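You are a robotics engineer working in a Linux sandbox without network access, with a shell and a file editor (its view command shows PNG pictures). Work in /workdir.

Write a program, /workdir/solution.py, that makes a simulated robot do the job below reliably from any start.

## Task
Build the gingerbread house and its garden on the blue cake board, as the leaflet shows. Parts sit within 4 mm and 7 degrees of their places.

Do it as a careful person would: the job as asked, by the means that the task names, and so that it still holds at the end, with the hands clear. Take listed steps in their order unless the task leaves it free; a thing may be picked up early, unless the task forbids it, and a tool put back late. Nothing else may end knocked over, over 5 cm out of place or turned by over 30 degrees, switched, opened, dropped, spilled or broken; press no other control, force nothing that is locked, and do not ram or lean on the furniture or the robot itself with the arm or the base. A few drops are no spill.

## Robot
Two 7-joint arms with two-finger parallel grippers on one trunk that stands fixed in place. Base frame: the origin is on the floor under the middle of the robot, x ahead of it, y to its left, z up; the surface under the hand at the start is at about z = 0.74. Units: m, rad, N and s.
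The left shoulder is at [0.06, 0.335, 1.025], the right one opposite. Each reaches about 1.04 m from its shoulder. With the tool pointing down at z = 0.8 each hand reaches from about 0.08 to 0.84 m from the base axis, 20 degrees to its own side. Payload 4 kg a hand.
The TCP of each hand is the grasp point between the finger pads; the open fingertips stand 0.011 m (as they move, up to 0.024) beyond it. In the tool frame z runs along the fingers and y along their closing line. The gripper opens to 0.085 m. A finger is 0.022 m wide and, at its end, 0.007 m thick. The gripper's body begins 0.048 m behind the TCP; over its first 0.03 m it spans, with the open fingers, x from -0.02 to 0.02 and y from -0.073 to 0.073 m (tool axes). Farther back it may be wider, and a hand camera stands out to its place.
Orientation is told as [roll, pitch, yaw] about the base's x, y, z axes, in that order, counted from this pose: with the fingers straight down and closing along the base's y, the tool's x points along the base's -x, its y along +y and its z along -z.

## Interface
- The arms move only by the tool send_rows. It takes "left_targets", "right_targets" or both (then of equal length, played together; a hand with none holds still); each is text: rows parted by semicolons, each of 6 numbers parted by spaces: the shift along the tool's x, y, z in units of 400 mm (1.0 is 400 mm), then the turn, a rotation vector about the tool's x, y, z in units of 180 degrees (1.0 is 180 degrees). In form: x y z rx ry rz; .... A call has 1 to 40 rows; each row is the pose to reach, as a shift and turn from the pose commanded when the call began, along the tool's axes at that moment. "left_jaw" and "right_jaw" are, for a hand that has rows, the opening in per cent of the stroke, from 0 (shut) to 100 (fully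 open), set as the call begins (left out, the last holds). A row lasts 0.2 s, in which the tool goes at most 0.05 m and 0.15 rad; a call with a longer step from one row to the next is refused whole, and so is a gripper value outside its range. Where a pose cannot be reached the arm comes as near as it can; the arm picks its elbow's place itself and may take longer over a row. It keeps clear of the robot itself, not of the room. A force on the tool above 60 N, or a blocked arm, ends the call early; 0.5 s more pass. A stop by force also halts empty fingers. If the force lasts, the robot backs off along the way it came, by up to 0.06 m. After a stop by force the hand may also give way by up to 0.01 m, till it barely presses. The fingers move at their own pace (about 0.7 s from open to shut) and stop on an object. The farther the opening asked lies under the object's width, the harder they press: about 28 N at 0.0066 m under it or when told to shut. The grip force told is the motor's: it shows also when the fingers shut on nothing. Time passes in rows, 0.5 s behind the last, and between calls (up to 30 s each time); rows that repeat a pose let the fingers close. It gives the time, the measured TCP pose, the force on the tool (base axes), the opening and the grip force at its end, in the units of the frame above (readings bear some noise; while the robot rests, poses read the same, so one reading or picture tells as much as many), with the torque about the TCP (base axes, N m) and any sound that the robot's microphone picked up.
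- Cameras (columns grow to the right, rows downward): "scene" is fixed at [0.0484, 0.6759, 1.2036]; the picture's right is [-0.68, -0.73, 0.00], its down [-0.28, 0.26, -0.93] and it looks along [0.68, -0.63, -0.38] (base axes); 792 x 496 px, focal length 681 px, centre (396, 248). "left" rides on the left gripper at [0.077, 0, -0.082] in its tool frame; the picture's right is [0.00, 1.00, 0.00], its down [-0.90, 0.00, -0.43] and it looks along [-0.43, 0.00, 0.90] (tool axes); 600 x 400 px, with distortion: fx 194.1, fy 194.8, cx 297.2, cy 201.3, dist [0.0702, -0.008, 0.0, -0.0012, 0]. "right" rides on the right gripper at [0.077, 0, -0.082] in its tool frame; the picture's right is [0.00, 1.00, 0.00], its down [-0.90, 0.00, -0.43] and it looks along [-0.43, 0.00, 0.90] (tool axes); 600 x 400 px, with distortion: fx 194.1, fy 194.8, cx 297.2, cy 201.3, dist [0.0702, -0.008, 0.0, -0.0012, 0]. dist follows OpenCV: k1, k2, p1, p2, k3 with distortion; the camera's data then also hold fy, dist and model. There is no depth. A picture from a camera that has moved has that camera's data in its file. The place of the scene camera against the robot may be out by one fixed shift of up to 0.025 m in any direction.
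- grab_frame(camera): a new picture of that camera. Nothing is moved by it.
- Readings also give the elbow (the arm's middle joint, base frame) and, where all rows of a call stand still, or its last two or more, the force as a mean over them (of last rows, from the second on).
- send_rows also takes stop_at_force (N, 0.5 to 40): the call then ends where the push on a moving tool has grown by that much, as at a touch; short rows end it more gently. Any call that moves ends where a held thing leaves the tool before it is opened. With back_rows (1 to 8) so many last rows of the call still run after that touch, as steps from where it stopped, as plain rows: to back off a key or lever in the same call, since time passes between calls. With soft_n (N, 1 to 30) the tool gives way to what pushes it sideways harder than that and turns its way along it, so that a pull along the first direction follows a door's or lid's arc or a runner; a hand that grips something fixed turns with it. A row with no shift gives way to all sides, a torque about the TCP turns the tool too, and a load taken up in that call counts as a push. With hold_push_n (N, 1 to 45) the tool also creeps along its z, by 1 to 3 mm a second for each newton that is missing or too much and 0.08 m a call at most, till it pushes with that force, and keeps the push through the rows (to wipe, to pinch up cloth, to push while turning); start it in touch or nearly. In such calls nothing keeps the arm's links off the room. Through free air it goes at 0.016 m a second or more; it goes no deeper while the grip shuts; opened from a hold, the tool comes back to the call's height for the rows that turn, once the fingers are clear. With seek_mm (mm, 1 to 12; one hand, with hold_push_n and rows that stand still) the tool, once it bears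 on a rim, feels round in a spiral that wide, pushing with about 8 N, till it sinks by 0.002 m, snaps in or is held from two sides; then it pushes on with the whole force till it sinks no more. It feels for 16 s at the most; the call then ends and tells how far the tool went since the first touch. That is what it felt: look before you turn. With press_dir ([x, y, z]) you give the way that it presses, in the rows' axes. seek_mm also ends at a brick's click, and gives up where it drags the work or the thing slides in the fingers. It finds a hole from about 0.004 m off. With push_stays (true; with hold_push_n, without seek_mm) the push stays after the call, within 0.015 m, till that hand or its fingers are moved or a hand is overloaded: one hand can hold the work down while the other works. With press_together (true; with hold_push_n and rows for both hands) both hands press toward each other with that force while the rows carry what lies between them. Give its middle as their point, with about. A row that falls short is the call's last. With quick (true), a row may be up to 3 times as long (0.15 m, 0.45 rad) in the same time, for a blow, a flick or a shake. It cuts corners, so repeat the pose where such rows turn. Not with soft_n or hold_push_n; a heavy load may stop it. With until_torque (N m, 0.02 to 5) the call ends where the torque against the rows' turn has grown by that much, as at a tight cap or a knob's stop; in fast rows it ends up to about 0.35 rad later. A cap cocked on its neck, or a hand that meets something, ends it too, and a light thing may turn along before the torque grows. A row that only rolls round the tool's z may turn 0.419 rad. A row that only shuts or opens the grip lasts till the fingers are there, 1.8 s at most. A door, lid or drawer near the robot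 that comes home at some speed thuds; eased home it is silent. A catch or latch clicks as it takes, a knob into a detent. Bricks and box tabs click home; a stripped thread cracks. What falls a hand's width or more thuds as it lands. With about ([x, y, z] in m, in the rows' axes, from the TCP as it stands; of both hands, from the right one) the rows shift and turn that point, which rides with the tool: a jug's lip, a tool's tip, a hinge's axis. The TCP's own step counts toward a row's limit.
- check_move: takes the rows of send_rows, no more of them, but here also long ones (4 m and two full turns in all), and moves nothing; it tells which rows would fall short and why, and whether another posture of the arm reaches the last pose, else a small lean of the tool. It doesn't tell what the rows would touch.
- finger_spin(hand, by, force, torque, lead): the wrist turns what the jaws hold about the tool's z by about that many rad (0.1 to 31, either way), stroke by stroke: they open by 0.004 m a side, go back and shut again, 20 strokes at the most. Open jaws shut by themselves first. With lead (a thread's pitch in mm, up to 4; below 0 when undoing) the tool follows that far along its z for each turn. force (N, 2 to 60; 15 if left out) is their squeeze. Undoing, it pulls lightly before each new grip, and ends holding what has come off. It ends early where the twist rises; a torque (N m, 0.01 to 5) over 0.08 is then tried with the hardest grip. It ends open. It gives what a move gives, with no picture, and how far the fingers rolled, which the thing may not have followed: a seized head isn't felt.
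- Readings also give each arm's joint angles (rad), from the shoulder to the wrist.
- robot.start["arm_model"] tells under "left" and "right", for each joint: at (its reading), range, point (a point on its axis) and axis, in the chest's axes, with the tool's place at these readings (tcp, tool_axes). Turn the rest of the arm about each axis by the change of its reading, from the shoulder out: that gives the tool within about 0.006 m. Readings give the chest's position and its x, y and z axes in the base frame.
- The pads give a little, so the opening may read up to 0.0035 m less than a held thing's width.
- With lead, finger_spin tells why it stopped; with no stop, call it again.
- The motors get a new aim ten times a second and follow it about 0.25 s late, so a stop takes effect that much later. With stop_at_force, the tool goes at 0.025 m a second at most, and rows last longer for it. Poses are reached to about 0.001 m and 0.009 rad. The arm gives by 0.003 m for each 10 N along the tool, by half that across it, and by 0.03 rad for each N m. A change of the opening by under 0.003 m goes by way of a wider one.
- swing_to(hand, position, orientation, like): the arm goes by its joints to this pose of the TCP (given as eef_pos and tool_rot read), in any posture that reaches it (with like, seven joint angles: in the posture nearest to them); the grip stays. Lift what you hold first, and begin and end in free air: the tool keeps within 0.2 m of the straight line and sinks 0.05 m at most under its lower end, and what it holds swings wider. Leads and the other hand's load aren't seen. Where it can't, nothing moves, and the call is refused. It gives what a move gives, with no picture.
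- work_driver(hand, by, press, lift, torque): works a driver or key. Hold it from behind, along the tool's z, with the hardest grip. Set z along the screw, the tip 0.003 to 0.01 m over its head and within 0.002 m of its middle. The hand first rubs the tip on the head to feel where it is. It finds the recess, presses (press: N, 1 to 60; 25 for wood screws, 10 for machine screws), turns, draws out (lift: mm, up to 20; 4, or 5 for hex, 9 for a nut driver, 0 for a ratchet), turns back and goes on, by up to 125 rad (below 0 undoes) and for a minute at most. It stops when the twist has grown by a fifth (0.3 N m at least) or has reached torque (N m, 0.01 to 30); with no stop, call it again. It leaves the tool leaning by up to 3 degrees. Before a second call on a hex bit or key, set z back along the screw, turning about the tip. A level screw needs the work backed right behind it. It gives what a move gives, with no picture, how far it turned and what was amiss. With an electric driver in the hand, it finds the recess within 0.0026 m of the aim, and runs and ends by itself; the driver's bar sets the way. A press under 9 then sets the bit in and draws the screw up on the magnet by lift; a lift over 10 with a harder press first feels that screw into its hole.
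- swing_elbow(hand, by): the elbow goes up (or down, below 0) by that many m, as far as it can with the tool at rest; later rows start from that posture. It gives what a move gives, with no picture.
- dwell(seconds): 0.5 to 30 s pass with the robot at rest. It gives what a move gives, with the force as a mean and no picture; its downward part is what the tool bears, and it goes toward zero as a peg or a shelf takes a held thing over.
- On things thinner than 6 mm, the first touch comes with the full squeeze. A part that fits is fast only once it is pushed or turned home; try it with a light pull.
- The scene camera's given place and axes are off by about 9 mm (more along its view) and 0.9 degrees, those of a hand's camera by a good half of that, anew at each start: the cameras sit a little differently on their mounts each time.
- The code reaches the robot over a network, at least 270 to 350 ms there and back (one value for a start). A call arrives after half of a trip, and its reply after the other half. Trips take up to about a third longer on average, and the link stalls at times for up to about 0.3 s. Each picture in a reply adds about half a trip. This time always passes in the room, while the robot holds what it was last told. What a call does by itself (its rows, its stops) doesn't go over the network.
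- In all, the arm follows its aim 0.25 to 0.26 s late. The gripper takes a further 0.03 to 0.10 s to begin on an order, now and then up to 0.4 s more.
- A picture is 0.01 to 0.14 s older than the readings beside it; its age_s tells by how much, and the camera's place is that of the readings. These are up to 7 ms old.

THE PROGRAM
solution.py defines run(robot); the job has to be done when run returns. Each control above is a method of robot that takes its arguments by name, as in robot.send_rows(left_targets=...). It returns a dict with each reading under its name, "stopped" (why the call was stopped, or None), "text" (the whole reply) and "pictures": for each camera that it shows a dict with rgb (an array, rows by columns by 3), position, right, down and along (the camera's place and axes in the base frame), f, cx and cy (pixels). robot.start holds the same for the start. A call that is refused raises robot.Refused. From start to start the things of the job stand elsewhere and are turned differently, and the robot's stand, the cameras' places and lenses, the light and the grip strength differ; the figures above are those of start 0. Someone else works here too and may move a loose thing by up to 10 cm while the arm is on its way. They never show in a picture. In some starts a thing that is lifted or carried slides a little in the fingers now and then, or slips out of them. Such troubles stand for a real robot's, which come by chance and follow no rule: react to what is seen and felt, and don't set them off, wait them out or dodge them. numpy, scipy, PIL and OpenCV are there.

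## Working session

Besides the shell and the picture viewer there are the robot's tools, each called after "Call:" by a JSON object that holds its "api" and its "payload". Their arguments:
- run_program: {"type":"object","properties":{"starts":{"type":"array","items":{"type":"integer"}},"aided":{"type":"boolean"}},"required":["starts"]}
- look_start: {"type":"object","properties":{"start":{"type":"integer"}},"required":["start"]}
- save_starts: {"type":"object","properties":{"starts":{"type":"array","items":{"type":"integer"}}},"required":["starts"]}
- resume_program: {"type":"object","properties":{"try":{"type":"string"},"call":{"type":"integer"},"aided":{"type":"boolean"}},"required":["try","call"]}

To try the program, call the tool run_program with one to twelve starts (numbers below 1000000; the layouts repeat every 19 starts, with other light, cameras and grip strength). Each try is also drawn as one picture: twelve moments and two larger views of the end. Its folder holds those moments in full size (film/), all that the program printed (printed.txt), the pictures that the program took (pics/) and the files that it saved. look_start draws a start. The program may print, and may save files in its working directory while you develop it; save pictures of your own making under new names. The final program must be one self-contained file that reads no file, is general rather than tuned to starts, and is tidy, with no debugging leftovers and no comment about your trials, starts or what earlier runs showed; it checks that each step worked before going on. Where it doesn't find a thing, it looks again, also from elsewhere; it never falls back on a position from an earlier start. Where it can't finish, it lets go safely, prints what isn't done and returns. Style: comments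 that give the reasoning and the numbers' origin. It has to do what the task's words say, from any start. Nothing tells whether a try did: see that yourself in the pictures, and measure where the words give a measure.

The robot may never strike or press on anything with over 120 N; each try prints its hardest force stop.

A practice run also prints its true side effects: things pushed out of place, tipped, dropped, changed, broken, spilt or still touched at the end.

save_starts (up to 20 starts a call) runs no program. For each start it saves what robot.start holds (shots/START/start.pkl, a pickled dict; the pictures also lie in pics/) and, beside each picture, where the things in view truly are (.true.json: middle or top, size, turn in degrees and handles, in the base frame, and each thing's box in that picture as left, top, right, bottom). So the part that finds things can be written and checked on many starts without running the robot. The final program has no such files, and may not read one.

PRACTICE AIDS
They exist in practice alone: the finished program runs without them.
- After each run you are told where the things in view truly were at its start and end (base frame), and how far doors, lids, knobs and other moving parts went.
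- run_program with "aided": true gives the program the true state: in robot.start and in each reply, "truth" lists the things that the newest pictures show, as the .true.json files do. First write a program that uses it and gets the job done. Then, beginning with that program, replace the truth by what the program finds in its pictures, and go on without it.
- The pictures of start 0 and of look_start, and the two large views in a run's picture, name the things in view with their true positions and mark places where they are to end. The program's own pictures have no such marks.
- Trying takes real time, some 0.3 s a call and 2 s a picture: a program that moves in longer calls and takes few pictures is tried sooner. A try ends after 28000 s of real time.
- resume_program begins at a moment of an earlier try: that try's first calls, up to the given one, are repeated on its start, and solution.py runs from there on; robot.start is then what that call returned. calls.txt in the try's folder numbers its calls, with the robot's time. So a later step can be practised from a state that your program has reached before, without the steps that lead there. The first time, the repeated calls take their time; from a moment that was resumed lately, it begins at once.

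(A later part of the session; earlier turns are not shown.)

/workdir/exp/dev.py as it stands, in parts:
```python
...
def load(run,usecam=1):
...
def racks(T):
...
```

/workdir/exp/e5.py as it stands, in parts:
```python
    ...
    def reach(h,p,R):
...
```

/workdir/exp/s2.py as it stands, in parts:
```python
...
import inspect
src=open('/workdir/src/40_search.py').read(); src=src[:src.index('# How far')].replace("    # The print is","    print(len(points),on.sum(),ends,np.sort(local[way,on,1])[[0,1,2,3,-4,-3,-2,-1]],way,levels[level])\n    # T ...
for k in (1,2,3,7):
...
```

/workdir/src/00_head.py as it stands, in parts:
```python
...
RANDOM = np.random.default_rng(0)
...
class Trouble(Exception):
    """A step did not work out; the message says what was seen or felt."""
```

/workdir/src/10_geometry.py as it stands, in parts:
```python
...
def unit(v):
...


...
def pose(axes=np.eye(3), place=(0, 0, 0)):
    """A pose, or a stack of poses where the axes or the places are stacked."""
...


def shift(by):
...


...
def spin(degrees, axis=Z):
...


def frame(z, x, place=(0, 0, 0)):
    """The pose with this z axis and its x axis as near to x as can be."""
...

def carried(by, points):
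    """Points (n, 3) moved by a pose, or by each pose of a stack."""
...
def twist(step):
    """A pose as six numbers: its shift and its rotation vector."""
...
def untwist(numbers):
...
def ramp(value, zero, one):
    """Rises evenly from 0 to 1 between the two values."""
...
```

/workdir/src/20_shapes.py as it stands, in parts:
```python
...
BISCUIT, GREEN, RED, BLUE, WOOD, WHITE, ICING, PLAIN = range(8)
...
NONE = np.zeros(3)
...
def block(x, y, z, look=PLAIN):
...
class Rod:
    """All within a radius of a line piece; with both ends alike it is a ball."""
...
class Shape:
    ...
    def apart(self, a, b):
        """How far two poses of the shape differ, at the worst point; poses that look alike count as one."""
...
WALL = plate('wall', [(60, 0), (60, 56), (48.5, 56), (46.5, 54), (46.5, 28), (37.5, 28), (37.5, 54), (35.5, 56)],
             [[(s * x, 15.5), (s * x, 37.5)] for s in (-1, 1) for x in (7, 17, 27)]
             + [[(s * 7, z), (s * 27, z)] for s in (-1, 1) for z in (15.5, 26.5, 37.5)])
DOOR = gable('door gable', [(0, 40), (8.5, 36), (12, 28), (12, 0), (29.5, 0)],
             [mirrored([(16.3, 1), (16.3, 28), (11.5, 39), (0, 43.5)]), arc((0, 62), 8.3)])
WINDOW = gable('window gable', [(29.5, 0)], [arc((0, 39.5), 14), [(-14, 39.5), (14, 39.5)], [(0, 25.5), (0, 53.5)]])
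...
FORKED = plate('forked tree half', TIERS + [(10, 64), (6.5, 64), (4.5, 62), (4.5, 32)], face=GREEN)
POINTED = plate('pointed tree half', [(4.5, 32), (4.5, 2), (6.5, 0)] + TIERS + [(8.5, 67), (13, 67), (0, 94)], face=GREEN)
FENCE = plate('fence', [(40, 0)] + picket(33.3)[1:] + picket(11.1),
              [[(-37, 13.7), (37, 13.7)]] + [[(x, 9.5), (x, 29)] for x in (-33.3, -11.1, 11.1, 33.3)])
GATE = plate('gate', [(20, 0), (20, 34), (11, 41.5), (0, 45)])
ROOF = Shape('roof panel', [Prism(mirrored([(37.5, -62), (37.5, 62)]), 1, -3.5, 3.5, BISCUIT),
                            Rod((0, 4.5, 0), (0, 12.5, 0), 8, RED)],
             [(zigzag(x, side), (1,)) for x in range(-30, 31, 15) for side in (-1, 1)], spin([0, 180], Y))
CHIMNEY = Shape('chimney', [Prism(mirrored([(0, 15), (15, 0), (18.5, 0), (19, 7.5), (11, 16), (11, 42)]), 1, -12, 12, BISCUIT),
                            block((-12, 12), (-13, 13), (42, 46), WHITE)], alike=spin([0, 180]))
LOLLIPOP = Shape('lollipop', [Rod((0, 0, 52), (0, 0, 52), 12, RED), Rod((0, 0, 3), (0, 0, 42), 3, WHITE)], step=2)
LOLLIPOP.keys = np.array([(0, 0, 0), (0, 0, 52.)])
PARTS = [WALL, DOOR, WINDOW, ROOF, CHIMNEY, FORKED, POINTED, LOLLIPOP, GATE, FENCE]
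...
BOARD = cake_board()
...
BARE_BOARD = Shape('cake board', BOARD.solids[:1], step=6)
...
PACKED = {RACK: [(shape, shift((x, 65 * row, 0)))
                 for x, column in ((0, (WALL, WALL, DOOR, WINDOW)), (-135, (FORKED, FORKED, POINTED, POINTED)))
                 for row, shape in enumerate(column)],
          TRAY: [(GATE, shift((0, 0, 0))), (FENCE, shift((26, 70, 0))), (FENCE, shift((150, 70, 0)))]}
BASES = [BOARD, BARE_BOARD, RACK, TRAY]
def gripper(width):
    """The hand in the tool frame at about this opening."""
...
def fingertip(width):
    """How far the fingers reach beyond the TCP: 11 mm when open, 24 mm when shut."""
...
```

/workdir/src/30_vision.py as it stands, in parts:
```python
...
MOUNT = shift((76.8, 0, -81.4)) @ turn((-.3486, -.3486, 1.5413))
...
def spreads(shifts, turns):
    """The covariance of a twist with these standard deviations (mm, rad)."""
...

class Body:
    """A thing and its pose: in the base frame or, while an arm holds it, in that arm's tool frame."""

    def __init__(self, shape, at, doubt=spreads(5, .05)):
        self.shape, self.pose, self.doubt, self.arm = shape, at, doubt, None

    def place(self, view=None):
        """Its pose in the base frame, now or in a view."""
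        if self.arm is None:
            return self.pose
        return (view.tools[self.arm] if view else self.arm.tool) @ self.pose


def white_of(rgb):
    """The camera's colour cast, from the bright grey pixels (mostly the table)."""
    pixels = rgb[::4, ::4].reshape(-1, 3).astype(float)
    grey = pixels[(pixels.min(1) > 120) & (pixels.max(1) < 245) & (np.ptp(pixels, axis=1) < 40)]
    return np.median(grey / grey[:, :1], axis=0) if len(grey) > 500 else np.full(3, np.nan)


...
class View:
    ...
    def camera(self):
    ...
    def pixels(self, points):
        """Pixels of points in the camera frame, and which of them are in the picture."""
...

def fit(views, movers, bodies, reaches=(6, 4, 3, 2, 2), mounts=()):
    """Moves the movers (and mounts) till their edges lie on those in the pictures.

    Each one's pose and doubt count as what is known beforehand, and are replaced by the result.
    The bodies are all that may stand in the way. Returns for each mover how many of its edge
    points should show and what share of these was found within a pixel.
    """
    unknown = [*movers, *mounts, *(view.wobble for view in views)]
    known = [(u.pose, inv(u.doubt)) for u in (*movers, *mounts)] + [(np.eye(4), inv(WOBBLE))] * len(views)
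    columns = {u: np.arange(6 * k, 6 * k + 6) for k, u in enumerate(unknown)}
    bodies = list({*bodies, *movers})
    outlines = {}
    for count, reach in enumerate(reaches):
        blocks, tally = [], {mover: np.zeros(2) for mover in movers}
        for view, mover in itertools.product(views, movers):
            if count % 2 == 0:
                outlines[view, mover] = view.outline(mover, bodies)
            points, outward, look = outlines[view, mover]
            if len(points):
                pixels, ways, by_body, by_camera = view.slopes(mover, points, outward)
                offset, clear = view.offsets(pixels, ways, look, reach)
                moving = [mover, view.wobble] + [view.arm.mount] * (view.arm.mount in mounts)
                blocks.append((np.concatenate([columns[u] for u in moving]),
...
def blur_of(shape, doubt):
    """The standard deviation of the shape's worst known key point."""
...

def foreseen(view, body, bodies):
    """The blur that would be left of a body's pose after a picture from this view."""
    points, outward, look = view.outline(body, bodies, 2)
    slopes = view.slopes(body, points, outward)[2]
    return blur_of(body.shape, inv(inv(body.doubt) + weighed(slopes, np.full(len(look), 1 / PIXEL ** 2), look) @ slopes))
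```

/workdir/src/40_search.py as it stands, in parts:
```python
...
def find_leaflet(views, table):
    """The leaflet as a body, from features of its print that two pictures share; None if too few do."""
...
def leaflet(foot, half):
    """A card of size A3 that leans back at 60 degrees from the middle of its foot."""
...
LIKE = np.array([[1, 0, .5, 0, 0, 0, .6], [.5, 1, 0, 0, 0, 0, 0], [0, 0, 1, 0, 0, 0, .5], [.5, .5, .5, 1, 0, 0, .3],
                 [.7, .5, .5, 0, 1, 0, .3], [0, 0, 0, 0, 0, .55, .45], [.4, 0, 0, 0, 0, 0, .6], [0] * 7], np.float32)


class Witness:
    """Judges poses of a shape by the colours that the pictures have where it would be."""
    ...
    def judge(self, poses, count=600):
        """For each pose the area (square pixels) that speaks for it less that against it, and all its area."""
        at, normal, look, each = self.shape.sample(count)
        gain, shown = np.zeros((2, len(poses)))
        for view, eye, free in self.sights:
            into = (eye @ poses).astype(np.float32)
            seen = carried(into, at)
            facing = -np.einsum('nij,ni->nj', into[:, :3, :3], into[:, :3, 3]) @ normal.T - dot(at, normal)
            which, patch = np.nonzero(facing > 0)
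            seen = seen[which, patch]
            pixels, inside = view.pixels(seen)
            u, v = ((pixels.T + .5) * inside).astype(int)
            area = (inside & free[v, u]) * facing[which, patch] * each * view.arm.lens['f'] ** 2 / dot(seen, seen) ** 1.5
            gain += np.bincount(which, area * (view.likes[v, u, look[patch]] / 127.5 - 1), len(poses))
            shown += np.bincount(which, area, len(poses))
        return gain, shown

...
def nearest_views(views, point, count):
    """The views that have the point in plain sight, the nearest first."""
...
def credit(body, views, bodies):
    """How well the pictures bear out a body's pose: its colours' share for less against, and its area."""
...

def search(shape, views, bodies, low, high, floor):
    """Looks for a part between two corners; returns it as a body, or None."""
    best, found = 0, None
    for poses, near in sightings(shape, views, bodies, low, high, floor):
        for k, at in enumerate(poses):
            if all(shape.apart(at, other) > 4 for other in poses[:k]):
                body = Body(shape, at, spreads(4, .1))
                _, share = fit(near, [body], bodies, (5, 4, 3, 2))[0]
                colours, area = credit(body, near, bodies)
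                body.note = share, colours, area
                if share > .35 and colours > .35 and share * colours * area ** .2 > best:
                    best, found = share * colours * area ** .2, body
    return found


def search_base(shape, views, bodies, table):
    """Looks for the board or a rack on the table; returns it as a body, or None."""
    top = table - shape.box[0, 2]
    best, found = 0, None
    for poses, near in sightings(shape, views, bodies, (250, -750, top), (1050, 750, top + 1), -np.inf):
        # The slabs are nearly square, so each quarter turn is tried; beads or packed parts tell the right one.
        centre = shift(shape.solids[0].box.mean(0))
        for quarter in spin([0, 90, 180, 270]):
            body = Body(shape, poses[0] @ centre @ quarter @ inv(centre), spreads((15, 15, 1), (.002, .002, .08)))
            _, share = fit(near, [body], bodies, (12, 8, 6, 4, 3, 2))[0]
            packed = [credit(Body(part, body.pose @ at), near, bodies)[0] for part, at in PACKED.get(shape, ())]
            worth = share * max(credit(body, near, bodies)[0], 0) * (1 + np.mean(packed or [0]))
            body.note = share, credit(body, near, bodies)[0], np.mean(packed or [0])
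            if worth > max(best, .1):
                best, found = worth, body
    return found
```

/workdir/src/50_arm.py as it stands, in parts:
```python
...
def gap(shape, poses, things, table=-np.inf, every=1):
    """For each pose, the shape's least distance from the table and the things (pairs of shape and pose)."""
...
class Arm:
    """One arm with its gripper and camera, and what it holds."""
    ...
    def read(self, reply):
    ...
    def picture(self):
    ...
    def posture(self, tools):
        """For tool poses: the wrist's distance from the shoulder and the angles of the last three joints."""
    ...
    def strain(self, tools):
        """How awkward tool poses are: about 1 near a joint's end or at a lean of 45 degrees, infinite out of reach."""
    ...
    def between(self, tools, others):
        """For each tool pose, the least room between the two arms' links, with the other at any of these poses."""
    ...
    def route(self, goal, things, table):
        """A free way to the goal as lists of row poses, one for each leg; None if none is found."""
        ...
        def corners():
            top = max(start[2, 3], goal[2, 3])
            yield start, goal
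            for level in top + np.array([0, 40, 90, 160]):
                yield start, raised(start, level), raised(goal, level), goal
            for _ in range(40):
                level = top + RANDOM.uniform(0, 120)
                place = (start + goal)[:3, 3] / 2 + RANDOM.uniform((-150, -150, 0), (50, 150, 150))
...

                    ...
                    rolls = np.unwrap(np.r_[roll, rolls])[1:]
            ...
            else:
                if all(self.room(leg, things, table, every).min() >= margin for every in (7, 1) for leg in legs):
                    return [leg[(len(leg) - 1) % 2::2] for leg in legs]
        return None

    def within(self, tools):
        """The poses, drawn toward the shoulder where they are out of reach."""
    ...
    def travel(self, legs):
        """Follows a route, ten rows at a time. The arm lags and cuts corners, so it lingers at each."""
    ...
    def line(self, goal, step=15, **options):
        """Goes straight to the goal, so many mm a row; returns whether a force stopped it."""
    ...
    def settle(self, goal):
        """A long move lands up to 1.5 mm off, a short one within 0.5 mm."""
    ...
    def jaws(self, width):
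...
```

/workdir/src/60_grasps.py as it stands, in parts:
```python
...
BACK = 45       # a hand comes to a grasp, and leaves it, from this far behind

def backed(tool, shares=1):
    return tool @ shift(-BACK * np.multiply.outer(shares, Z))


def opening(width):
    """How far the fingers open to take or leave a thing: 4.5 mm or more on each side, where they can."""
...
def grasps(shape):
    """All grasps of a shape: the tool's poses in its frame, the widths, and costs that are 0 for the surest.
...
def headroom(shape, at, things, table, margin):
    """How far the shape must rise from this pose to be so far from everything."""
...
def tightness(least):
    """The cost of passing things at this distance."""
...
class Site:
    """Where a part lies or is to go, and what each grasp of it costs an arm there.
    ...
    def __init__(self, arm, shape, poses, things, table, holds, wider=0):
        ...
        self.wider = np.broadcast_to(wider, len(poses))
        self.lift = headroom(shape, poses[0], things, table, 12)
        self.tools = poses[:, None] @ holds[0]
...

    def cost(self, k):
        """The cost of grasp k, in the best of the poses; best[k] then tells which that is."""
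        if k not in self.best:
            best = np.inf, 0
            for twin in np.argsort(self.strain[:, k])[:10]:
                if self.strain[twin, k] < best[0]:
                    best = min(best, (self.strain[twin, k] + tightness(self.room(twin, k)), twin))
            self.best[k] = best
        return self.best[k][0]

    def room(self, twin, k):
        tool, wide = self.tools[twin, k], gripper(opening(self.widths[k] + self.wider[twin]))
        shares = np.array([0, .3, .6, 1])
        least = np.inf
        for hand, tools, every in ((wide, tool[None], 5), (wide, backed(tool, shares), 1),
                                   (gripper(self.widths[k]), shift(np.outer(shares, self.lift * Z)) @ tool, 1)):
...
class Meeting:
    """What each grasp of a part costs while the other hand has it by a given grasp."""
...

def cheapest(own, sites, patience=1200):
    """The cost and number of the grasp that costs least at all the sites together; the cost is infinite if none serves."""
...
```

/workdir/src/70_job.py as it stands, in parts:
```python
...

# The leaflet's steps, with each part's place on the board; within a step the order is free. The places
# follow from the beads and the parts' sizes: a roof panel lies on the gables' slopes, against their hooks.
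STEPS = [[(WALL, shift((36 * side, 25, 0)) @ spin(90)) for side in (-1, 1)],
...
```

View /workdir/tmp/a.png

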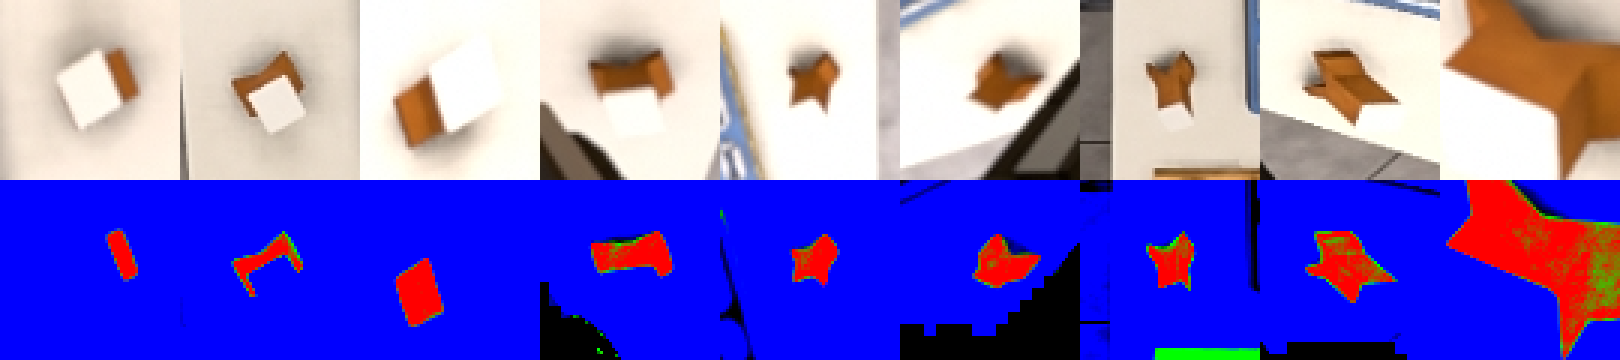

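```bash
cd /workdir && python - <<'EOF'
import re
def sub(f,a,b,n=1):
    s=open(f).read(); assert s.count(a)>=1,(f,a); open(f,'w').write(s.replace(a,b) if n==0 else s.replace(a,b,n))
f='src/40_search.py'
sub(f,'''[.4, 0, 0, 0, 0, 0, .6], [0] * 7], np.float32)
''','''[.4, 0, 0, 0, 0, 0, .6], [0] * 7], np.float32)
TELLING = 2 * LIKE.max(1) - 1       # the most that a surface can say; white says little on a white table
''')
sub(f,'''less that against it, and all its area."""''','''less that against it, and the most that could."""''')
sub(f,"shown += np.bincount(which, area, len(poses))","shown += np.bincount(which, area * TELLING[look[patch]], len(poses))")
sub(f,"                body.note = share, colours, area\n","")
sub(f,"            body.note = share, credit(body, near, bodies)[0], np.mean(packed or [0])\n","")
sub(f,'''def search(shape, views, bodies, low, high, floor):''','''def measure(body, views, bodies):
    """Fits a body to the pictures, near where it is thought to be; returns whether they bear it out.

    Edges are sought only a few pixels away, so unless most are found, the fit is tried again
    from those of many likely poses that agree best with the colours.
    """
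    known = body.pose, body.doubt

    def starts():
        yield body.pose
        steps = RANDOM.multivariate_normal(np.zeros(6), known[1], 3000) * RANDOM.choice((1, 2, 5), (3000, 1))
        poses = known[0] @ untwist(steps)
        witness = Witness(body.shape, views, [other for other in bodies if other is not body], body.arm)
        yield from poses[np.argsort(-witness.judge(poses, 100)[0])[:4]]

    best, result = 0, known
    for start in starts():
        body.pose, body.doubt = known
        shown, share = fit(views, [body], bodies, start=start)[0]
        colours = credit(body, views, bodies)[0]
        if shown > 12 and share > .4 and colours > .3 and share * colours > best:
            best, result = share * colours, (body.pose, body.doubt)
            if share > .75:
                break
    body.pose, body.doubt = result
    return best > 0


def search(shape, views, bodies, low, high, floor):''')
f='src/30_vision.py'
sub(f,"reaches=(6, 4, 3, 2, 2), mounts=()):","reaches=(6, 4, 3, 2, 2), mounts=(), start=None):")
sub(f,"""    The bodies are all that may stand in the way. Returns for each mover how many of its edge
    points should show and what share of these was found within a pixel.
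""","""    The bodies are all that may stand in the way; the first mover may start from another pose.
    Returns for each mover how many of its edge points should show and what share of these was
    found within a pixel.
""")
sub(f,"""    outlines = {}
""","""    outlines = {}
    if start is not None:
        movers[0].pose = start
""")
sub(f,"""

def foreseen""","""
def foreseen""")
sub(f,'''class Body:
''','''def seen_from(at, doubt):
    """The covariance of a twist at this pose, as that of a twist at the origin."""
    axes = at[:3, :3]
    change = np.block([[axes, np.cross(at[:3, 3], axes.T).T], [0 * axes, axes]])
    return change @ doubt @ change.T


class Body:
''')
sub(f,"self.shape, self.pose, self.doubt, self.arm = shape, at, doubt, None","self.shape, self.pose, self.doubt, self.arm, self.seat = shape, at, doubt, None, None")
sub(f,'''        return (view.tools[self.arm] if view else self.arm.tool) @ self.pose
''','''        return (view.tools[self.arm] if view else self.arm.tool) @ self.pose

    def middle(self):
        return carried(self.place(), self.shape.middle[None])[0]

    def loosen(self, shifts, turns):
        """Allows for its having moved by so much about its middle."""
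        self.doubt = seen_from(shift(self.shape.middle), spreads(shifts, turns))
''')
sub('src/20_shapes.py',"Rod((0, 0, 3), (0, 0, 42), 3, WHITE)], step=2)","Rod((0, 0, 3), (0, 0, 42), 3, WHITE)],\n                 alike=spin(np.arange(0, 360, 15)), step=2)")
f='src/50_arm.py'
sub(f,'''            yield start, goal
            for level in top + np.array([0, 40, 90, 160]):''','''            if not self.held:
                yield start, goal
            for level in top + np.array([0, 40, 90, 160]):''')
sub(f,'''                if all(self.room(leg, things, table, every).min() >= margin for every in (7, 1) for leg in legs):
''','''                # What is carried may slide down in the fingers, so it passes over things with 15 mm to spare.
                tried = legs + [shift(-15 * Z) @ leg[2:-2] for leg in legs[1:-1] if self.held and len(leg) > 4]
                if all(self.room(leg, things, table, every).min() >= margin for every in (7, 1) for leg in tried):
''')
f='src/60_grasps.py'
sub(f,"self.lift = headroom(shape, poses[0], things, table, 12)","self.lift = headroom(shape, poses[0], things, table, 12) + 15")
EOF
cat > src/70_scene.py <<'EOF'

# --------------------------------------------------------------------------------------- scene

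# Each hand's first look round, as the left one makes it: the TCP, the camera's bearing from it and the
# tool's lean away from the robot. All are above the leaflet's top and, together, show each spot twice.
SURVEY = [((430, 170, 1020), 270, 0), ((620, 330, 1020), 270, 0), ((450, 450, 1020), 280, 0), ((640, 420, 1020), 20, 0),
          ((470, 380, 1020), 90, 0), ((620, 170, 1030), 90, 25), ((500, -20, 1020), 90, 10)]
TABLE_ZONE = (280, -750), (1020, 750)
KIT = [WALL, DOOR, WINDOW, ROOF, FORKED, POINTED, FENCE, GATE, LOLLIPOP, WALL, ROOF, FORKED, POINTED, FENCE, LOLLIPOP, CHIMNEY]


class Surprise(Trouble):
    """Something is not as it was thought to be, near this point."""

    def __init__(self, message, point):
        super().__init__(message)
        self.point = point


class Scene:
    """What stands on the table, and the ways to find it out."""

    def __init__(self, robot):
        self.arms = left, right = Arm(robot, 'left'), Arm(robot, 'right')
        left.other, right.other = right, left
        self.table, self.bodies, self.board = 740, [], None

    def things(self, *but):
        return [(body.shape, body.pose) for body in self.bodies if body.arm is None and body not in but]

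    def parts(self):
        """The parts that no hand holds."""
        return [body for body in self.bodies if body.shape in PARTS and body.arm is None]

    def missing(self):
        shapes = [body.shape for body in self.bodies]
        return [shape for k, shape in enumerate(KIT) if KIT[:k].count(shape) >= shapes.count(shape)]

    def nearer_arm(self, point):
        """The arm that is to look at a point: one with a free hand, and of two the nearer."""
        return min(self.arms, key=lambda arm: (arm.held is not None, norm(arm.shoulder - point)))

    def go(self, arm, goal):
        """Takes the tool to a pose by a free way; the other arm makes room if it must and holds nothing."""
        legs = arm.route(goal, self.things(), self.table)
        if legs is None and not arm.other.held and self.park(arm.other):
            legs = arm.route(goal, self.things(), self.table)
        if legs is None:
            raise Trouble(f'the {arm.name} arm has no free way')
        arm.travel(legs)

    def park(self, arm):
        """Takes an empty hand to its own side, high above everything; returns whether it moved."""
        home = frame(-Z, X, (400, 470 * arm.side, 1000))
        legs = not arm.held and norm((arm.tool - home)[:3, 3]) > 20 and arm.route(home, self.things(), self.table)
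        if legs:
            arm.travel(legs)
        return bool(legs)

    def survey(self):
        views = []
        for arm in self.arms:
            if not arm.held:
                self.park(arm.other)
                for place, bearing, lean in SURVEY:
                    tool = shift(np.multiply(place, (1, arm.side, 1))) @ spin(-lean, Y) @ spin(bearing * arm.side) @ frame(-Z, X)
                    legs = arm.route(tool, self.things(), self.table)
                    if legs:
                        arm.travel(legs)
                        arm.jaws(85)
                        views.append(arm.picture())
        return views

    def viewpoints(self, arm, target, near, far, floor, busy=None):
        """Tool poses that are free and have the target in the part of the picture that the fingers leave open.

        They keep clear of the other arm at the busy poses too. The present pose comes first, then
        those that are easy to get to.
        """
        count = 3000
        turns = frame(RANDOM.normal(0, .55, (count, 3)) * (1, 1, 0) - Z, RANDOM.normal(size=(count, 3)))
        rays = unit(RANDOM.uniform((-.8, -.55, 1), (.8, 0, 1), (count, 3))) * RANDOM.uniform(near, far, (count, 1))
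        tools = shift(target - carried(turns @ arm.mount.pose, rays[:, None])[:, 0]) @ turns
        effort = arm.strain(tools) / 2 + abs(arm.posture(tools)[3] - arm.joints[6]) / 3 + RANDOM.uniform(0, 2, count)
        effort[tools[:, 2, 3] < floor + 25] = np.inf
        tools = np.concatenate([arm.tool[None], tools[np.argsort(effort)[:min(200, np.isfinite(effort).sum())]]])
        things = self.things()
        if busy is not None:
            tools = tools[arm.between(tools, busy) > 35]
            things += [thing for at in busy for thing in arm.other.load(at)]
        return tools[arm.room(tools, things, floor, 2) >= 14]

    def visit(self, arm, tools):
        """Takes a picture from the first of these poses that the arm gets to."""
        for tool in tools[:5]:
            if np.array_equal(tool, arm.tool):
                return arm.picture()
            legs = arm.route(tool, self.things(), self.table)
            if legs:
                arm.travel(legs)
                return arm.picture()
        raise Trouble(f'the {arm.name} hand finds no place to look from')

    def look_round(self, arm, target, near, views):
        """Looks at a point from as different a side and with as different a turn of the hand as can be.

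        The hand stays higher than a gable, since it is not known where things are.
        """
        self.park(arm.other)
        tools = self.viewpoints(arm, target, near, 1.45 * near, self.table + 110)[1:]
        if len(tools) < 5:
            tools = np.concatenate([tools, self.viewpoints(arm, target, 1.4 * near, 2.5 * near, self.table + 110)[1:]])
        new = [np.min([norm(eye[:3, 3] - view.camera[:3, 3]) / near + norm(eye[:3, :3] - view.camera[:3, :3]) / 2
                       for view in views if view.arm is arm] or [0]) for eye in tools @ arm.mount.pose]
        return self.visit(arm, tools[np.argsort(np.negative(new), kind='stable')])

    def look_at(self, arm, body, busy=None):
        """Looks at a body from where a picture adds most to what is known of it."""
        near = 90 + .6 * body.shape.radius
        tools = self.viewpoints(arm, body.middle(), near, near + 90, self.table + 20, busy)[:25]
        if len(tools) < 8:
            tools = np.concatenate([tools, self.viewpoints(arm, body.middle(), near + 60, near + 250, self.table + 20, busy)[:20]])
        blurs = [foreseen(arm.view(tool), body, self.bodies) for tool in tools]
        return self.visit(arm, tools[np.argsort(blurs * np.linspace(1, 1.3, len(tools)))])

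    def inspect(self, arm, body, sharp, views=(), busy=None):
        """Looks at a part till its pose is known to so many mm, four times at most; returns the views."""
        views, doubt, misses = list(views), body.doubt, 0
        for _ in range(4):
            views.append(self.look_at(arm, body, busy))
            body.doubt = doubt
            if not measure(body, views, self.bodies):
                misses += 1
                if misses == 2:
                    break
            elif blur_of(body.shape, body.doubt) < sharp:
                break
        if body.doubt is doubt:
            raise Surprise(f'the {body.shape.name} is not seen where it should be', body.middle())
        return views

    def audit(self, views):
        """Makes sure that no part has left its place; a third of a fence shows with 150 square pixels."""
        for body in self.parts():
            colours, area = credit(body, views, self.bodies)
            if colours < -.5 and area > 150:
                raise Surprise(f'the {body.shape.name} is no longer where it was', body.middle())

    def carry(self, base, before):
        """Takes along what stood on a board or rack when that has moved."""
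        for body in self.parts():
            if np.all(abs(carried(inv(before), body.middle()[None])[0] - base.shape.middle)[:2] < np.ptp(base.shape.box, axis=0)[:2] / 2):
                body.pose = base.pose @ inv(before) @ body.pose

    def follow(self, base, views, movers=()):
        """Fits the board or a rack anew, since a touch may shift it; returns whether it is seen there."""
        before = base.pose
        base.loosen((3, 3, .4), (.001, .001, .02))
        shown, share = fit(views, [base, *movers], self.bodies)[0]
        if share < .5:
            base.pose = before
        self.carry(base, before)
        return share >= .5 or shown < 30

    def calibrate(self, views):
        """Fits the board and both cameras' mounts together; the board may lie either way round."""
        mounts = [arm.mount for arm in self.arms]
        results = []
        for at in self.board.pose @ spin([0, 180]):
            for shape, reaches in ((BARE_BOARD, (24, 16, 12, 8, 5, 3)), (BOARD, (4, 3, 2, 2))):
                board = Body(shape, at, spreads((20, 20, 3), (.003, .003, .1)))
                for mount in mounts:
                    mount.pose, mount.doubt = MOUNT if shape is BARE_BOARD else mount.pose, spreads((6, 6, 9), .012)
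                _, share = fit(views, [board], [], reaches, mounts)[0]
                at = board.pose
            results.append((share, at, [mount.pose for mount in mounts]))
        share, self.board.pose, poses = max(results, key=lambda result: result[0])
        for mount, at in zip(mounts, poses):
            mount.pose = at
        for view in views:
            view.wobble.pose = np.eye(4)
        return share > .65

    def explore(self):
        """Finds the board, the cameras' true places, the leaflet, the racks and all parts."""
        self.bodies = []
        views = self.survey()
        self.board = search_base(BARE_BOARD, views, [], self.table)
        if not self.board:
            raise Trouble('the cake board is not to be seen')
        self.board.shape, centre = BOARD, self.board.pose[:3, 3]
        # Till it is found, the leaflet is taken to stand right behind the board.
        self.bodies = [leaflet(shift((carried(self.board.pose, BOARD.keys)[:, 0].max(), centre[1], self.table)), 400)]
        close = []
        for arm in self.arms[::-1]:
            for _ in range(4):
                close.append(self.look_round(arm, centre, 190, close))
        if not self.calibrate(close + nearest_views(views, centre, 4)):
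            raise Trouble('the cake board does not look as it should')
        self.table = self.board.pose[2, 3] - 12.5
        views += close
        card = find_leaflet(nearest_views(views, centre + (220, 0, 100), 12), self.table)
        for arm in self.arms * 3:
            if not card:
                views.append(self.look_round(arm, centre + (220, 0, 100), 300, views))
                card = find_leaflet(nearest_views(views, centre + (220, 0, 100), 20), self.table)
        self.bodies = [self.board, card or self.bodies[0]]
        for rack, packed in PACKED.items():
            found = search_base(rack, views, self.bodies, self.table)
            if found:
                self.bodies += [found] + [Body(shape, found.pose @ at) for shape, at in packed]
        self.recount(centre, views)

    def recount(self, point, views=()):
        """Brings all poses up to date and finds what is missing, by looking ever farther from the point."""
        views = list(views)

        def round_about(target, arm):
            for _ in range(3):
                views.append(self.look_round(arm, target * (1, 1, 0) + (self.table + 20) * Z, 210, views))

        if not views:
            round_about(point, self.nearer_arm(point))
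        targets = [point] + [body.middle() for body in self.bodies if body.shape in BASES]
        for further in [None] + targets * 2:
            self.update(views)
            if not self.missing():
                return
            if further is None:
                views += self.survey()
            else:
                round_about(further, self.nearer_arm(further + RANDOM.normal(0, 150, 3)))
        raise Trouble(f'the {self.missing()[0].name} is not to be seen')

    def update(self, views):
        """Fits all that the pictures show, drops the parts that they gainsay, and searches them for the missing ones."""
        for base in [body for body in self.bodies if body.shape in BASES]:
            near = nearest_views(views, base.middle(), 5)
            if len(near) > 1 and not self.follow(base, near):
                before, found = base.pose, search_base(base.shape, views, [], self.table)
                if found and norm((found.pose - before)[:3, 3]) < 150:
                    base.pose = found.pose
                    self.carry(base, before)
        for body in self.parts():
            near = nearest_views(views, body.middle(), 5)
            known = body.doubt
            body.loosen(2, .03)
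            if credit(body, near, self.bodies)[1] < 150:
                body.doubt = known
            elif not measure(body, near, self.bodies) and credit(body, near, self.bodies)[0] < .3:
                self.bodies.remove(body)
        for shape in self.missing():
            low, high = TABLE_ZONE
            body = search(shape, views, self.bodies, (*low, self.table + 4), (*high, self.table + 50), self.table)
            self.bodies += [body] if body else []
EOF
git init -q 2>/dev/null; rm src/70_job.py
cat > src/80_job.py <<'EOF'

# ----------------------------------------------------------------------------------------- job

# The leaflet's steps, with each part's place on the board; within a step the order is free. The places
# follow from the beads and the parts' sizes: a roof panel lies on the gables' slopes, against their hooks.
STEPS = [[(WALL, shift((36 * side, 25, 0)) @ spin(90)) for side in (-1, 1)],
         [(DOOR, shift((0, -17, 0))), (WINDOW, shift((0, 67, 0)))],
         [(ROOF, shift((30.3 * side, 25, 72.7)) @ spin(45 * side, Y) @ spin(90, X)) for side in (-1, 1)],
         [(CHIMNEY, shift((0, 25, 92.9)))],
         [(FORKED, shift((108 * side, 30, 0))) for side in (-1, 1)],
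         [(POINTED, shift((108 * side, 30, 0)) @ spin(90)) for side in (-1, 1)],
         [(LOLLIPOP, shift((80 * side, -35, 0))) for side in (-1, 1)],
         [(GATE, shift((0, -80, 0)))] + [(FENCE, shift((90 * side, -80, 0))) for side in (-1, 1)]]
HANDOVER = 3    # the cost of a handover, in the units of the grasps' costs


class Job(Scene):
    """Takes the parts to their places."""

    def __init__(self, robot):
        super().__init__(robot)
        self.failures = 0       # since the last part was seated

    def misfit(self, body, place):
        """How far a part is from a place on the board; 1 is the task's limit of 4 mm or 7 degrees."""
        errors = inv(self.board.pose @ place @ body.shape.alike) @ body.place()
        points = np.array([NONE, body.shape.middle])
        angles = np.degrees(norm(twist(errors)[:, 3:] * (1, 1, body.shape is not LOLLIPOP), axis=1))
        return np.maximum(norm(carried(errors, points) - points, axis=-1).max(1) / 4, angles / 7).min()

    def open_places(self):
        """For each step its places that have no part yet, the farthest first. A part once accepted has all the limit."""
        for body in self.parts():
            body.seat = next((place for step in STEPS for shape, place in step if shape is body.shape
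                              and self.misfit(body, place) < (1.1 if body.seat is place else .9)), None)
        return [sorted([(shape, place) for shape, place in step if not any(body.seat is place for body in self.parts())],
                       key=lambda pair: -(self.board.pose @ pair[1])[0, 3]) for step in STEPS]

    def holder(self):
        return next((arm for arm in self.arms if arm.held), None)

    # Planning.

    def sites(self, shape, poses, but, wider=0):
        return {arm: Site(arm, shape, poses, self.things(but), self.table, grasps(shape)[:2], wider) for arm in self.arms}

    def sources(self, body):
        """Where each arm can take a part. A standing plate may be leaned a little by the fingers, for more reach."""
        standing = body.shape not in (ROOF, CHIMNEY, LOLLIPOP) and body.pose[2, 2] > .99 and body.seat is None
        leans = np.array([0, -3, 3, -6, 6] if standing else [0])
        return self.sites(body.shape, body.pose @ spin(leans, X), body, 2 * body.shape.box[1, 2] * np.radians(abs(leans)))

    def choose(self, shape, sources, targets):
        """The cost, number and arm of the best grasp: one that serves at the place too, else one that allows a handover."""
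        grips, widths, own = grasps(shape)

        def varied(size):
            return own + size * (1 + unit(grips[:, :3, 2] + grips[:, :3, 3] / 60) @ unit(RANDOM.normal(size=3)))

        costs = varied(min(self.failures, 3) / 2)       # what has failed is tried otherwise
        plans = [(*cheapest(costs, [source, targets[arm]]), arm) for arm, source in sources.items()]
        for size, (arm, source) in itertools.product((0, 1.5, 3, 3, 5), sources.items()):
            if min(plan[0] for plan in plans) > HANDOVER + 2 + size and np.isfinite(source.least).any():
                cost, last = cheapest(varied(size), [targets[arm.other]])
                if cost < np.inf:
                    cost, first = cheapest(costs, [source, Meeting(shape, grips[last], widths[last])], 400)
                    plans.append((cost + HANDOVER + own[last] + targets[arm.other].cost(last), first, arm))
        if min(plan[0] for plan in plans) == np.inf:
            plans = [(*cheapest(costs + 30, [source]), arm) for arm, source in sources.items()]
        return min(plans, key=lambda plan: plan[0])

    def landing(self, arm, goals):
        """What it costs to put the held part at one of the poses as it now lies in the hand, which is best, and its lift."""
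        site = Site(arm, arm.held.shape, goals, self.things(), self.table, (inv(arm.held.pose)[None], [arm.width]))
        return site.cost(0), site.best[0][1], site.lift

    def spots(self, count):
        """Random points on the table; it surely lies between the corners of the board and the racks."""
        corners = np.vstack([carried(body.pose, body.shape.keys) for body in self.bodies if body.shape in BASES])
        a, b = RANDOM.choice(corners, (2, count))
        return (a + (b - a) * RANDOM.uniform(.1, .9, (count, 1))) * (1, 1, 0) + self.table * Z

    def stations(self, giver, grip, width):
        """Yields poses of the giver's tool at which the other hand can take over: low, and not above the board."""
        count, body, taker = 20000, giver.held, giver.other
        second = body.pose @ grip
        places = self.spots(count) + np.outer(RANDOM.uniform(70, 260, count), Z)
        turns = frame(RANDOM.normal(0, .35, (count, 3)) - Z, RANDOM.normal(size=(count, 3)), places)
        tools = turns @ inv(frame(Z + second[:3, 2], second[:3, 2], carried(body.pose, body.shape.middle[None])[0]))
        cost = sum(np.maximum(arm.strain(at), arm.strain(backed(at, 1.5))) for arm, at in ((giver, tools), (taker, tools @ second)))
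        cost += (places[:, 2] - self.table) / 150 + ramp(norm((places - self.board.pose[:3, 3])[:, :2], axis=1), 200, 100)
        for tool in tools[np.argsort(cost)[:min(600, np.isfinite(cost).sum())]]:
            own, other = backed(tool, [0, 1]), backed(tool @ second, [0, 1])
            shapes = giver.load(own) + [(gripper(opening(width)), other)]
            if giver.between(own, other).min() > 35 and all(gap(*pair, self.things(), self.table, 2).min() > 14 for pair in shapes):
                yield tool

    # Handling.

    def expect_slide(self, arm):
        """The pads keep a part from moving across them, but it may have slid or turned between them."""
        pads = inv(arm.held.pose) @ shift((0, 0, fingertip(arm.width) - 8))
        arm.held.doubt = seen_from(pads, spreads((4, 1, 4), (.06, .12, .06)))

    def take(self, arm, body, grip, width, wider=0, lean=np.eye(4)):
        """Shuts the hand on a part, looking on the way whether it is still there."""
        before, views = body.place(), []
        arm.jaws(opening(width + wider))
        for share in (2.5, 1):
            tool = arm.within(backed(before @ lean @ grip, share))
            if share == 1 or arm.strain(tool) < np.inf and arm.room(tool[None], self.things(), self.table)[0] > 12:
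                self.go(arm, tool)
                views = [arm.picture()]
                self.audit(views)
        body.doubt = body.doubt + seen_from(shift(body.shape.middle), spreads(1, .01))
        seen = measure(body, views, self.bodies) or credit(body, views, self.bodies)[0] > .3
        if not seen or body.shape.apart(body.place(), before) > 4:
            raise Surprise(f'the {body.shape.name} is not where the hand was to take it', body.middle())
        tool = body.place() @ lean @ grip
        arm.settle(backed(tool))
        try:
            if arm.line(tool, 5, stop_at_force=7):
                raise Surprise(f'the hand met something on its way to the {body.shape.name}', body.middle())
            arm.settle(tool)
            arm.jaws(0)
            if not -4 < arm.width - width < 2.5:
                raise Surprise(f'the fingers shut to {arm.width:.1f} mm on the {body.shape.name}, not {width:.1f}', body.middle())
        except Trouble:
            arm.jaws(opening(width + wider))
            arm.line(backed(tool), 8)
            raise
        arm.held, body.arm, body.pose, body.seat = body, arm, inv(arm.tool) @ tool @ inv(grip), None
        self.expect_slide(arm)

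    def let_go(self, arm):
        body, arm.held = arm.held, None
        if body.arm is arm:
            body.arm, body.pose = None, body.place()
        arm.jaws(opening(arm.width + 1))
        if arm.line(backed(arm.tool), 6):
            raise Surprise(f'the {arm.name} hand met something as it left the {body.shape.name}', body.middle())

    def pick(self, bodies, goals):
        """Takes up the one of these like parts that is easiest to bring to one of the goals."""
        shape, plans = bodies[0].shape, []
        grips, widths, _ = grasps(shape)
        for body in bodies:
            if blur_of(shape, body.doubt) > 1.2:
                body.loosen(3, .06)
                self.inspect(self.nearer_arm(body.middle()), body, .8)
            sources = self.sources(body)
            cost, k, arm = self.choose(shape, sources, self.sites(shape, goals, body))
            plans.append((cost, k, arm, body, sources[arm]))
            if cost < 2:
                break
        cost, k, arm, body, site = min(plans, key=lambda plan: plan[0])
        if cost == np.inf:
            raise Surprise(f'no hand can take the {shape.name} where it lies', body.middle())
        twin = site.best[k][1]
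        self.take(arm, body, grips[k], widths[k], site.wider[twin], inv(body.pose) @ site.poses[twin])
        if arm.line(shift(site.lift * Z) @ arm.tool, 6):
            raise Trouble(f'the {shape.name} does not come free')

    def hand_over(self, giver, grip, width):
        body, taker = giver.held, giver.other
        self.park(taker)
        for tool in itertools.islice(self.stations(giver, grip, width), 5):
            legs = giver.route(tool, self.things(), self.table)
            if legs:
                break
        else:
            raise Trouble(f'there is no room to hand the {body.shape.name} over')
        giver.travel(legs)
        self.expect_slide(giver)
        self.inspect(taker, body, .7, [giver.picture()])
        tool = body.place() @ grip
        if Meeting(body.shape, inv(body.pose), giver.width).room(grip, width) > 1 and taker.strain(backed(tool, [0, 1])).max() < np.inf:
            self.take(taker, body, grip, width)
            self.let_go(giver)

    def put(self, arm, place, exact=True):
        """Holds the part over its place, measures it against the board, lowers it by touch and lets go if it sits."""
        body, eye = arm.held, arm.other

        def stops():
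            cost, twin, lift = self.landing(arm, self.board.pose @ place @ body.shape.alike)
            if cost == np.inf:
                raise Trouble(f'the {body.shape.name} cannot be set down as it lies in the hand')
            tool = self.board.pose @ place @ body.shape.alike[twin] @ inv(body.pose)
            return np.array([shift(lift * Z) @ tool, tool, backed(tool)])

        busy = stops()
        if eye.between(eye.tool[None], busy)[0] < 35 or min(gap(*pair, eye.load(eye.tool)).min() for pair in arm.load(busy)) < 14:
            self.park(eye)
        self.go(arm, busy[0])
        eye.jaws(85)
        self.expect_slide(arm)
        views = self.inspect(eye, body, .45, [arm.picture()], busy)
        self.audit(views)
        self.expect_slide(arm)
        if not self.follow(self.board, views, [body]):
            raise Surprise('the cake board is not where it was', self.board.middle())
        above, tool, _ = stops()
        if norm(twist(inv(arm.tool) @ above)[3:]) > .4:
            return      # it has turned so far in the fingers that the hand must come anew
        arm.settle(above)
        # The last 4 mm go slowly, so that the arm's lag adds only 4 N to the touch.
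        touched = arm.line(shift(4 * Z) @ tool, 3, stop_at_force=7)
        if not touched:
            arm.settle(shift(4 * Z) @ tool)
            arm.line(shift(-1.5 * Z) @ tool, 1, stop_at_force=4)
        self.expect_slide(arm)
        views = [eye.picture(), arm.picture()]
        measure(body, views, self.bodies)
        self.follow(self.board, views)
        if exact and self.misfit(body, place) > .65:
            arm.line(above, 4)
            raise Trouble(f'the {body.shape.name} did not go home')
        self.let_go(arm)
        body.loosen(1.5, .04)
        views = [eye.picture(), arm.picture()]
        self.follow(self.board, views)
        if not measure(body, views, self.bodies) or blur_of(body.shape, body.doubt) > .8:
            self.inspect(eye, body, .8, views)
        self.audit(views)
        if exact and self.misfit(body, place) > .9:
            raise Surprise(f'the {body.shape.name} does not sit', body.middle())
        self.failures = 0

    def bring(self, bodies, place):
        """The next move in bringing one of these like parts to a place: picking up, handing over or putting down."""
        shape, arm = bodies[0].shape, self.holder()
        goals = self.board.pose @ place @ shape.alike
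        if not arm:
            return self.pick(bodies, goals)
        direct = self.landing(arm, goals)[0]
        if direct > 2 * HANDOVER + 1:
            meeting = Meeting(shape, inv(arm.held.pose), arm.width)
            cost, k, _ = self.choose(shape, {arm.other: meeting}, self.sites(shape, goals, arm.held))
            if cost + HANDOVER < direct:
                return self.hand_over(arm, meeting.grips[k], meeting.widths[k])
        self.put(arm, place)

    def advance(self):
        """Makes the next move; returns False when all parts sit."""
        places = sum(self.open_places(), [])
        if not places:
            return False
        shape, place = places[0]
        self.bring([body for body in self.bodies if body.shape is shape and body.seat is None], place)
        return True

    def recover(self, trouble):
        """Finds out how things stand after a trouble."""
        point = getattr(trouble, 'point', None)
        for arm in self.arms:
            if arm.held and arm.width < 3:
                point = arm.held.middle()
                self.bodies.remove(arm.held)
                arm.held = None
        if point is not None:
            self.recount(point)
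EOF
python - <<'EOF'
f='/workdir/src/60_grasps.py'
s=open(f).read()
a=s.index("    def cost(self, k):\n        hands =")
b=s.index("def cheapest")
s=s[:a]+'''    def cost(self, k):
        return self.least[k] + tightness(self.room(self.grips[k], self.widths[k]) - 2)

    def room(self, grip, width):
        """The least distance between the hands, as the second comes and as the first leaves."""
        hands = (self.grip, self.width), (grip, width)
        least = np.inf
        for every, shares in ((5, [0]), (1, [0, .3, .6, 1])):
            for (moving, wide), (still, held) in (hands, hands[::-1]):
                if least > 2:
                    least = min(least, gap(gripper(opening(wide)), backed(moving, shares), [(gripper(held), still)], every=every).min())
        return least


'''+s[b:]
s=s.replace("def backed(tool, shares=1):\n    return tool @ shift(-BACK * np.multiply.outer(shares, Z))","def backed(tool, shares=1):\n    return tool @ shift(-BACK * np.multiply.outer(shares, Z))")
open(f,'w').write(s)
EOF
python build.py; cat shots/17/pics/000_scene.true.json | head -c 1500
```

```text
1811 lines
{"time_s": 0.0, "things": [{"name": "blue cake board", "centre": [0.73, 0.102, 0.752], "size": [0.3, 0.2, 0.025], "yaw": 89.0, "tilt": 0, "foot_top_z": [0.74, 0.765], "box": [314, 198, 476, 283]}, {"name": "gingerbread door gable", "centre": [0.716, 0.365, 0.797], "size": [0.126, 0.007, 0.098], "yaw": -104.0, "tilt": 0, "foot_top_z": [0.748, 0.846], "box": [324, 149, 336, 200]}, {"name": "gingerbread window gable", "centre": [0.78, 0.349, 0.797], "size": [0.126, 0.007, 0.098], "yaw": -104.0, "tilt": 0, "foot_top_z": [0.748, 0.846], "box": [353, 146, 366, 197]}, {"name": "gingerbread wall", "centre": [0.59, 0.396, 0.776], "size": [0.12, 0.007, 0.056], "yaw": -104.0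, "tilt": 0, "foot_top_z": [0.748, 0.804], "box": [266, 164, 274, 207]}, {"name": "forked tree half", "centre": [0.622, 0.527, 0.78], "size": [0.056, 0.007, 0.064], "yaw": -104.0, "tilt": 0, "foot_top_z": [0.748, 0.812], "box": [264, 150, 269, 175]}, {"name": "pointed tree half", "centre": [0.748, 0.496, 0.795], "size": [0.056, 0.007, 0.094], "yaw": -104.0, "tilt": 0, "foot_top_z": [0.748, 0.842], "box": [319, 134, 326, 176]}, {"name": "gingerbread fence", "centre": [0.617, -0.176, 0.766], "size": [0.08, 0.007, 0.036], "yaw": -91.0, "tilt": 0, "foot_top_z": [0.748, 0.784], "box": [392, 290, 422, 337]}, {"name": "gingerbread roof panel", "centre": [0.747, -0.181, 0.77], "size": [0.075, 0.124, 0.024], "yaw": -91.0, "tilt": 0, "foot_top_z": [0.758, 0.782], "box": [437, 272, 535, 318]}, {"name": "lollipop", "centre": [0.
```

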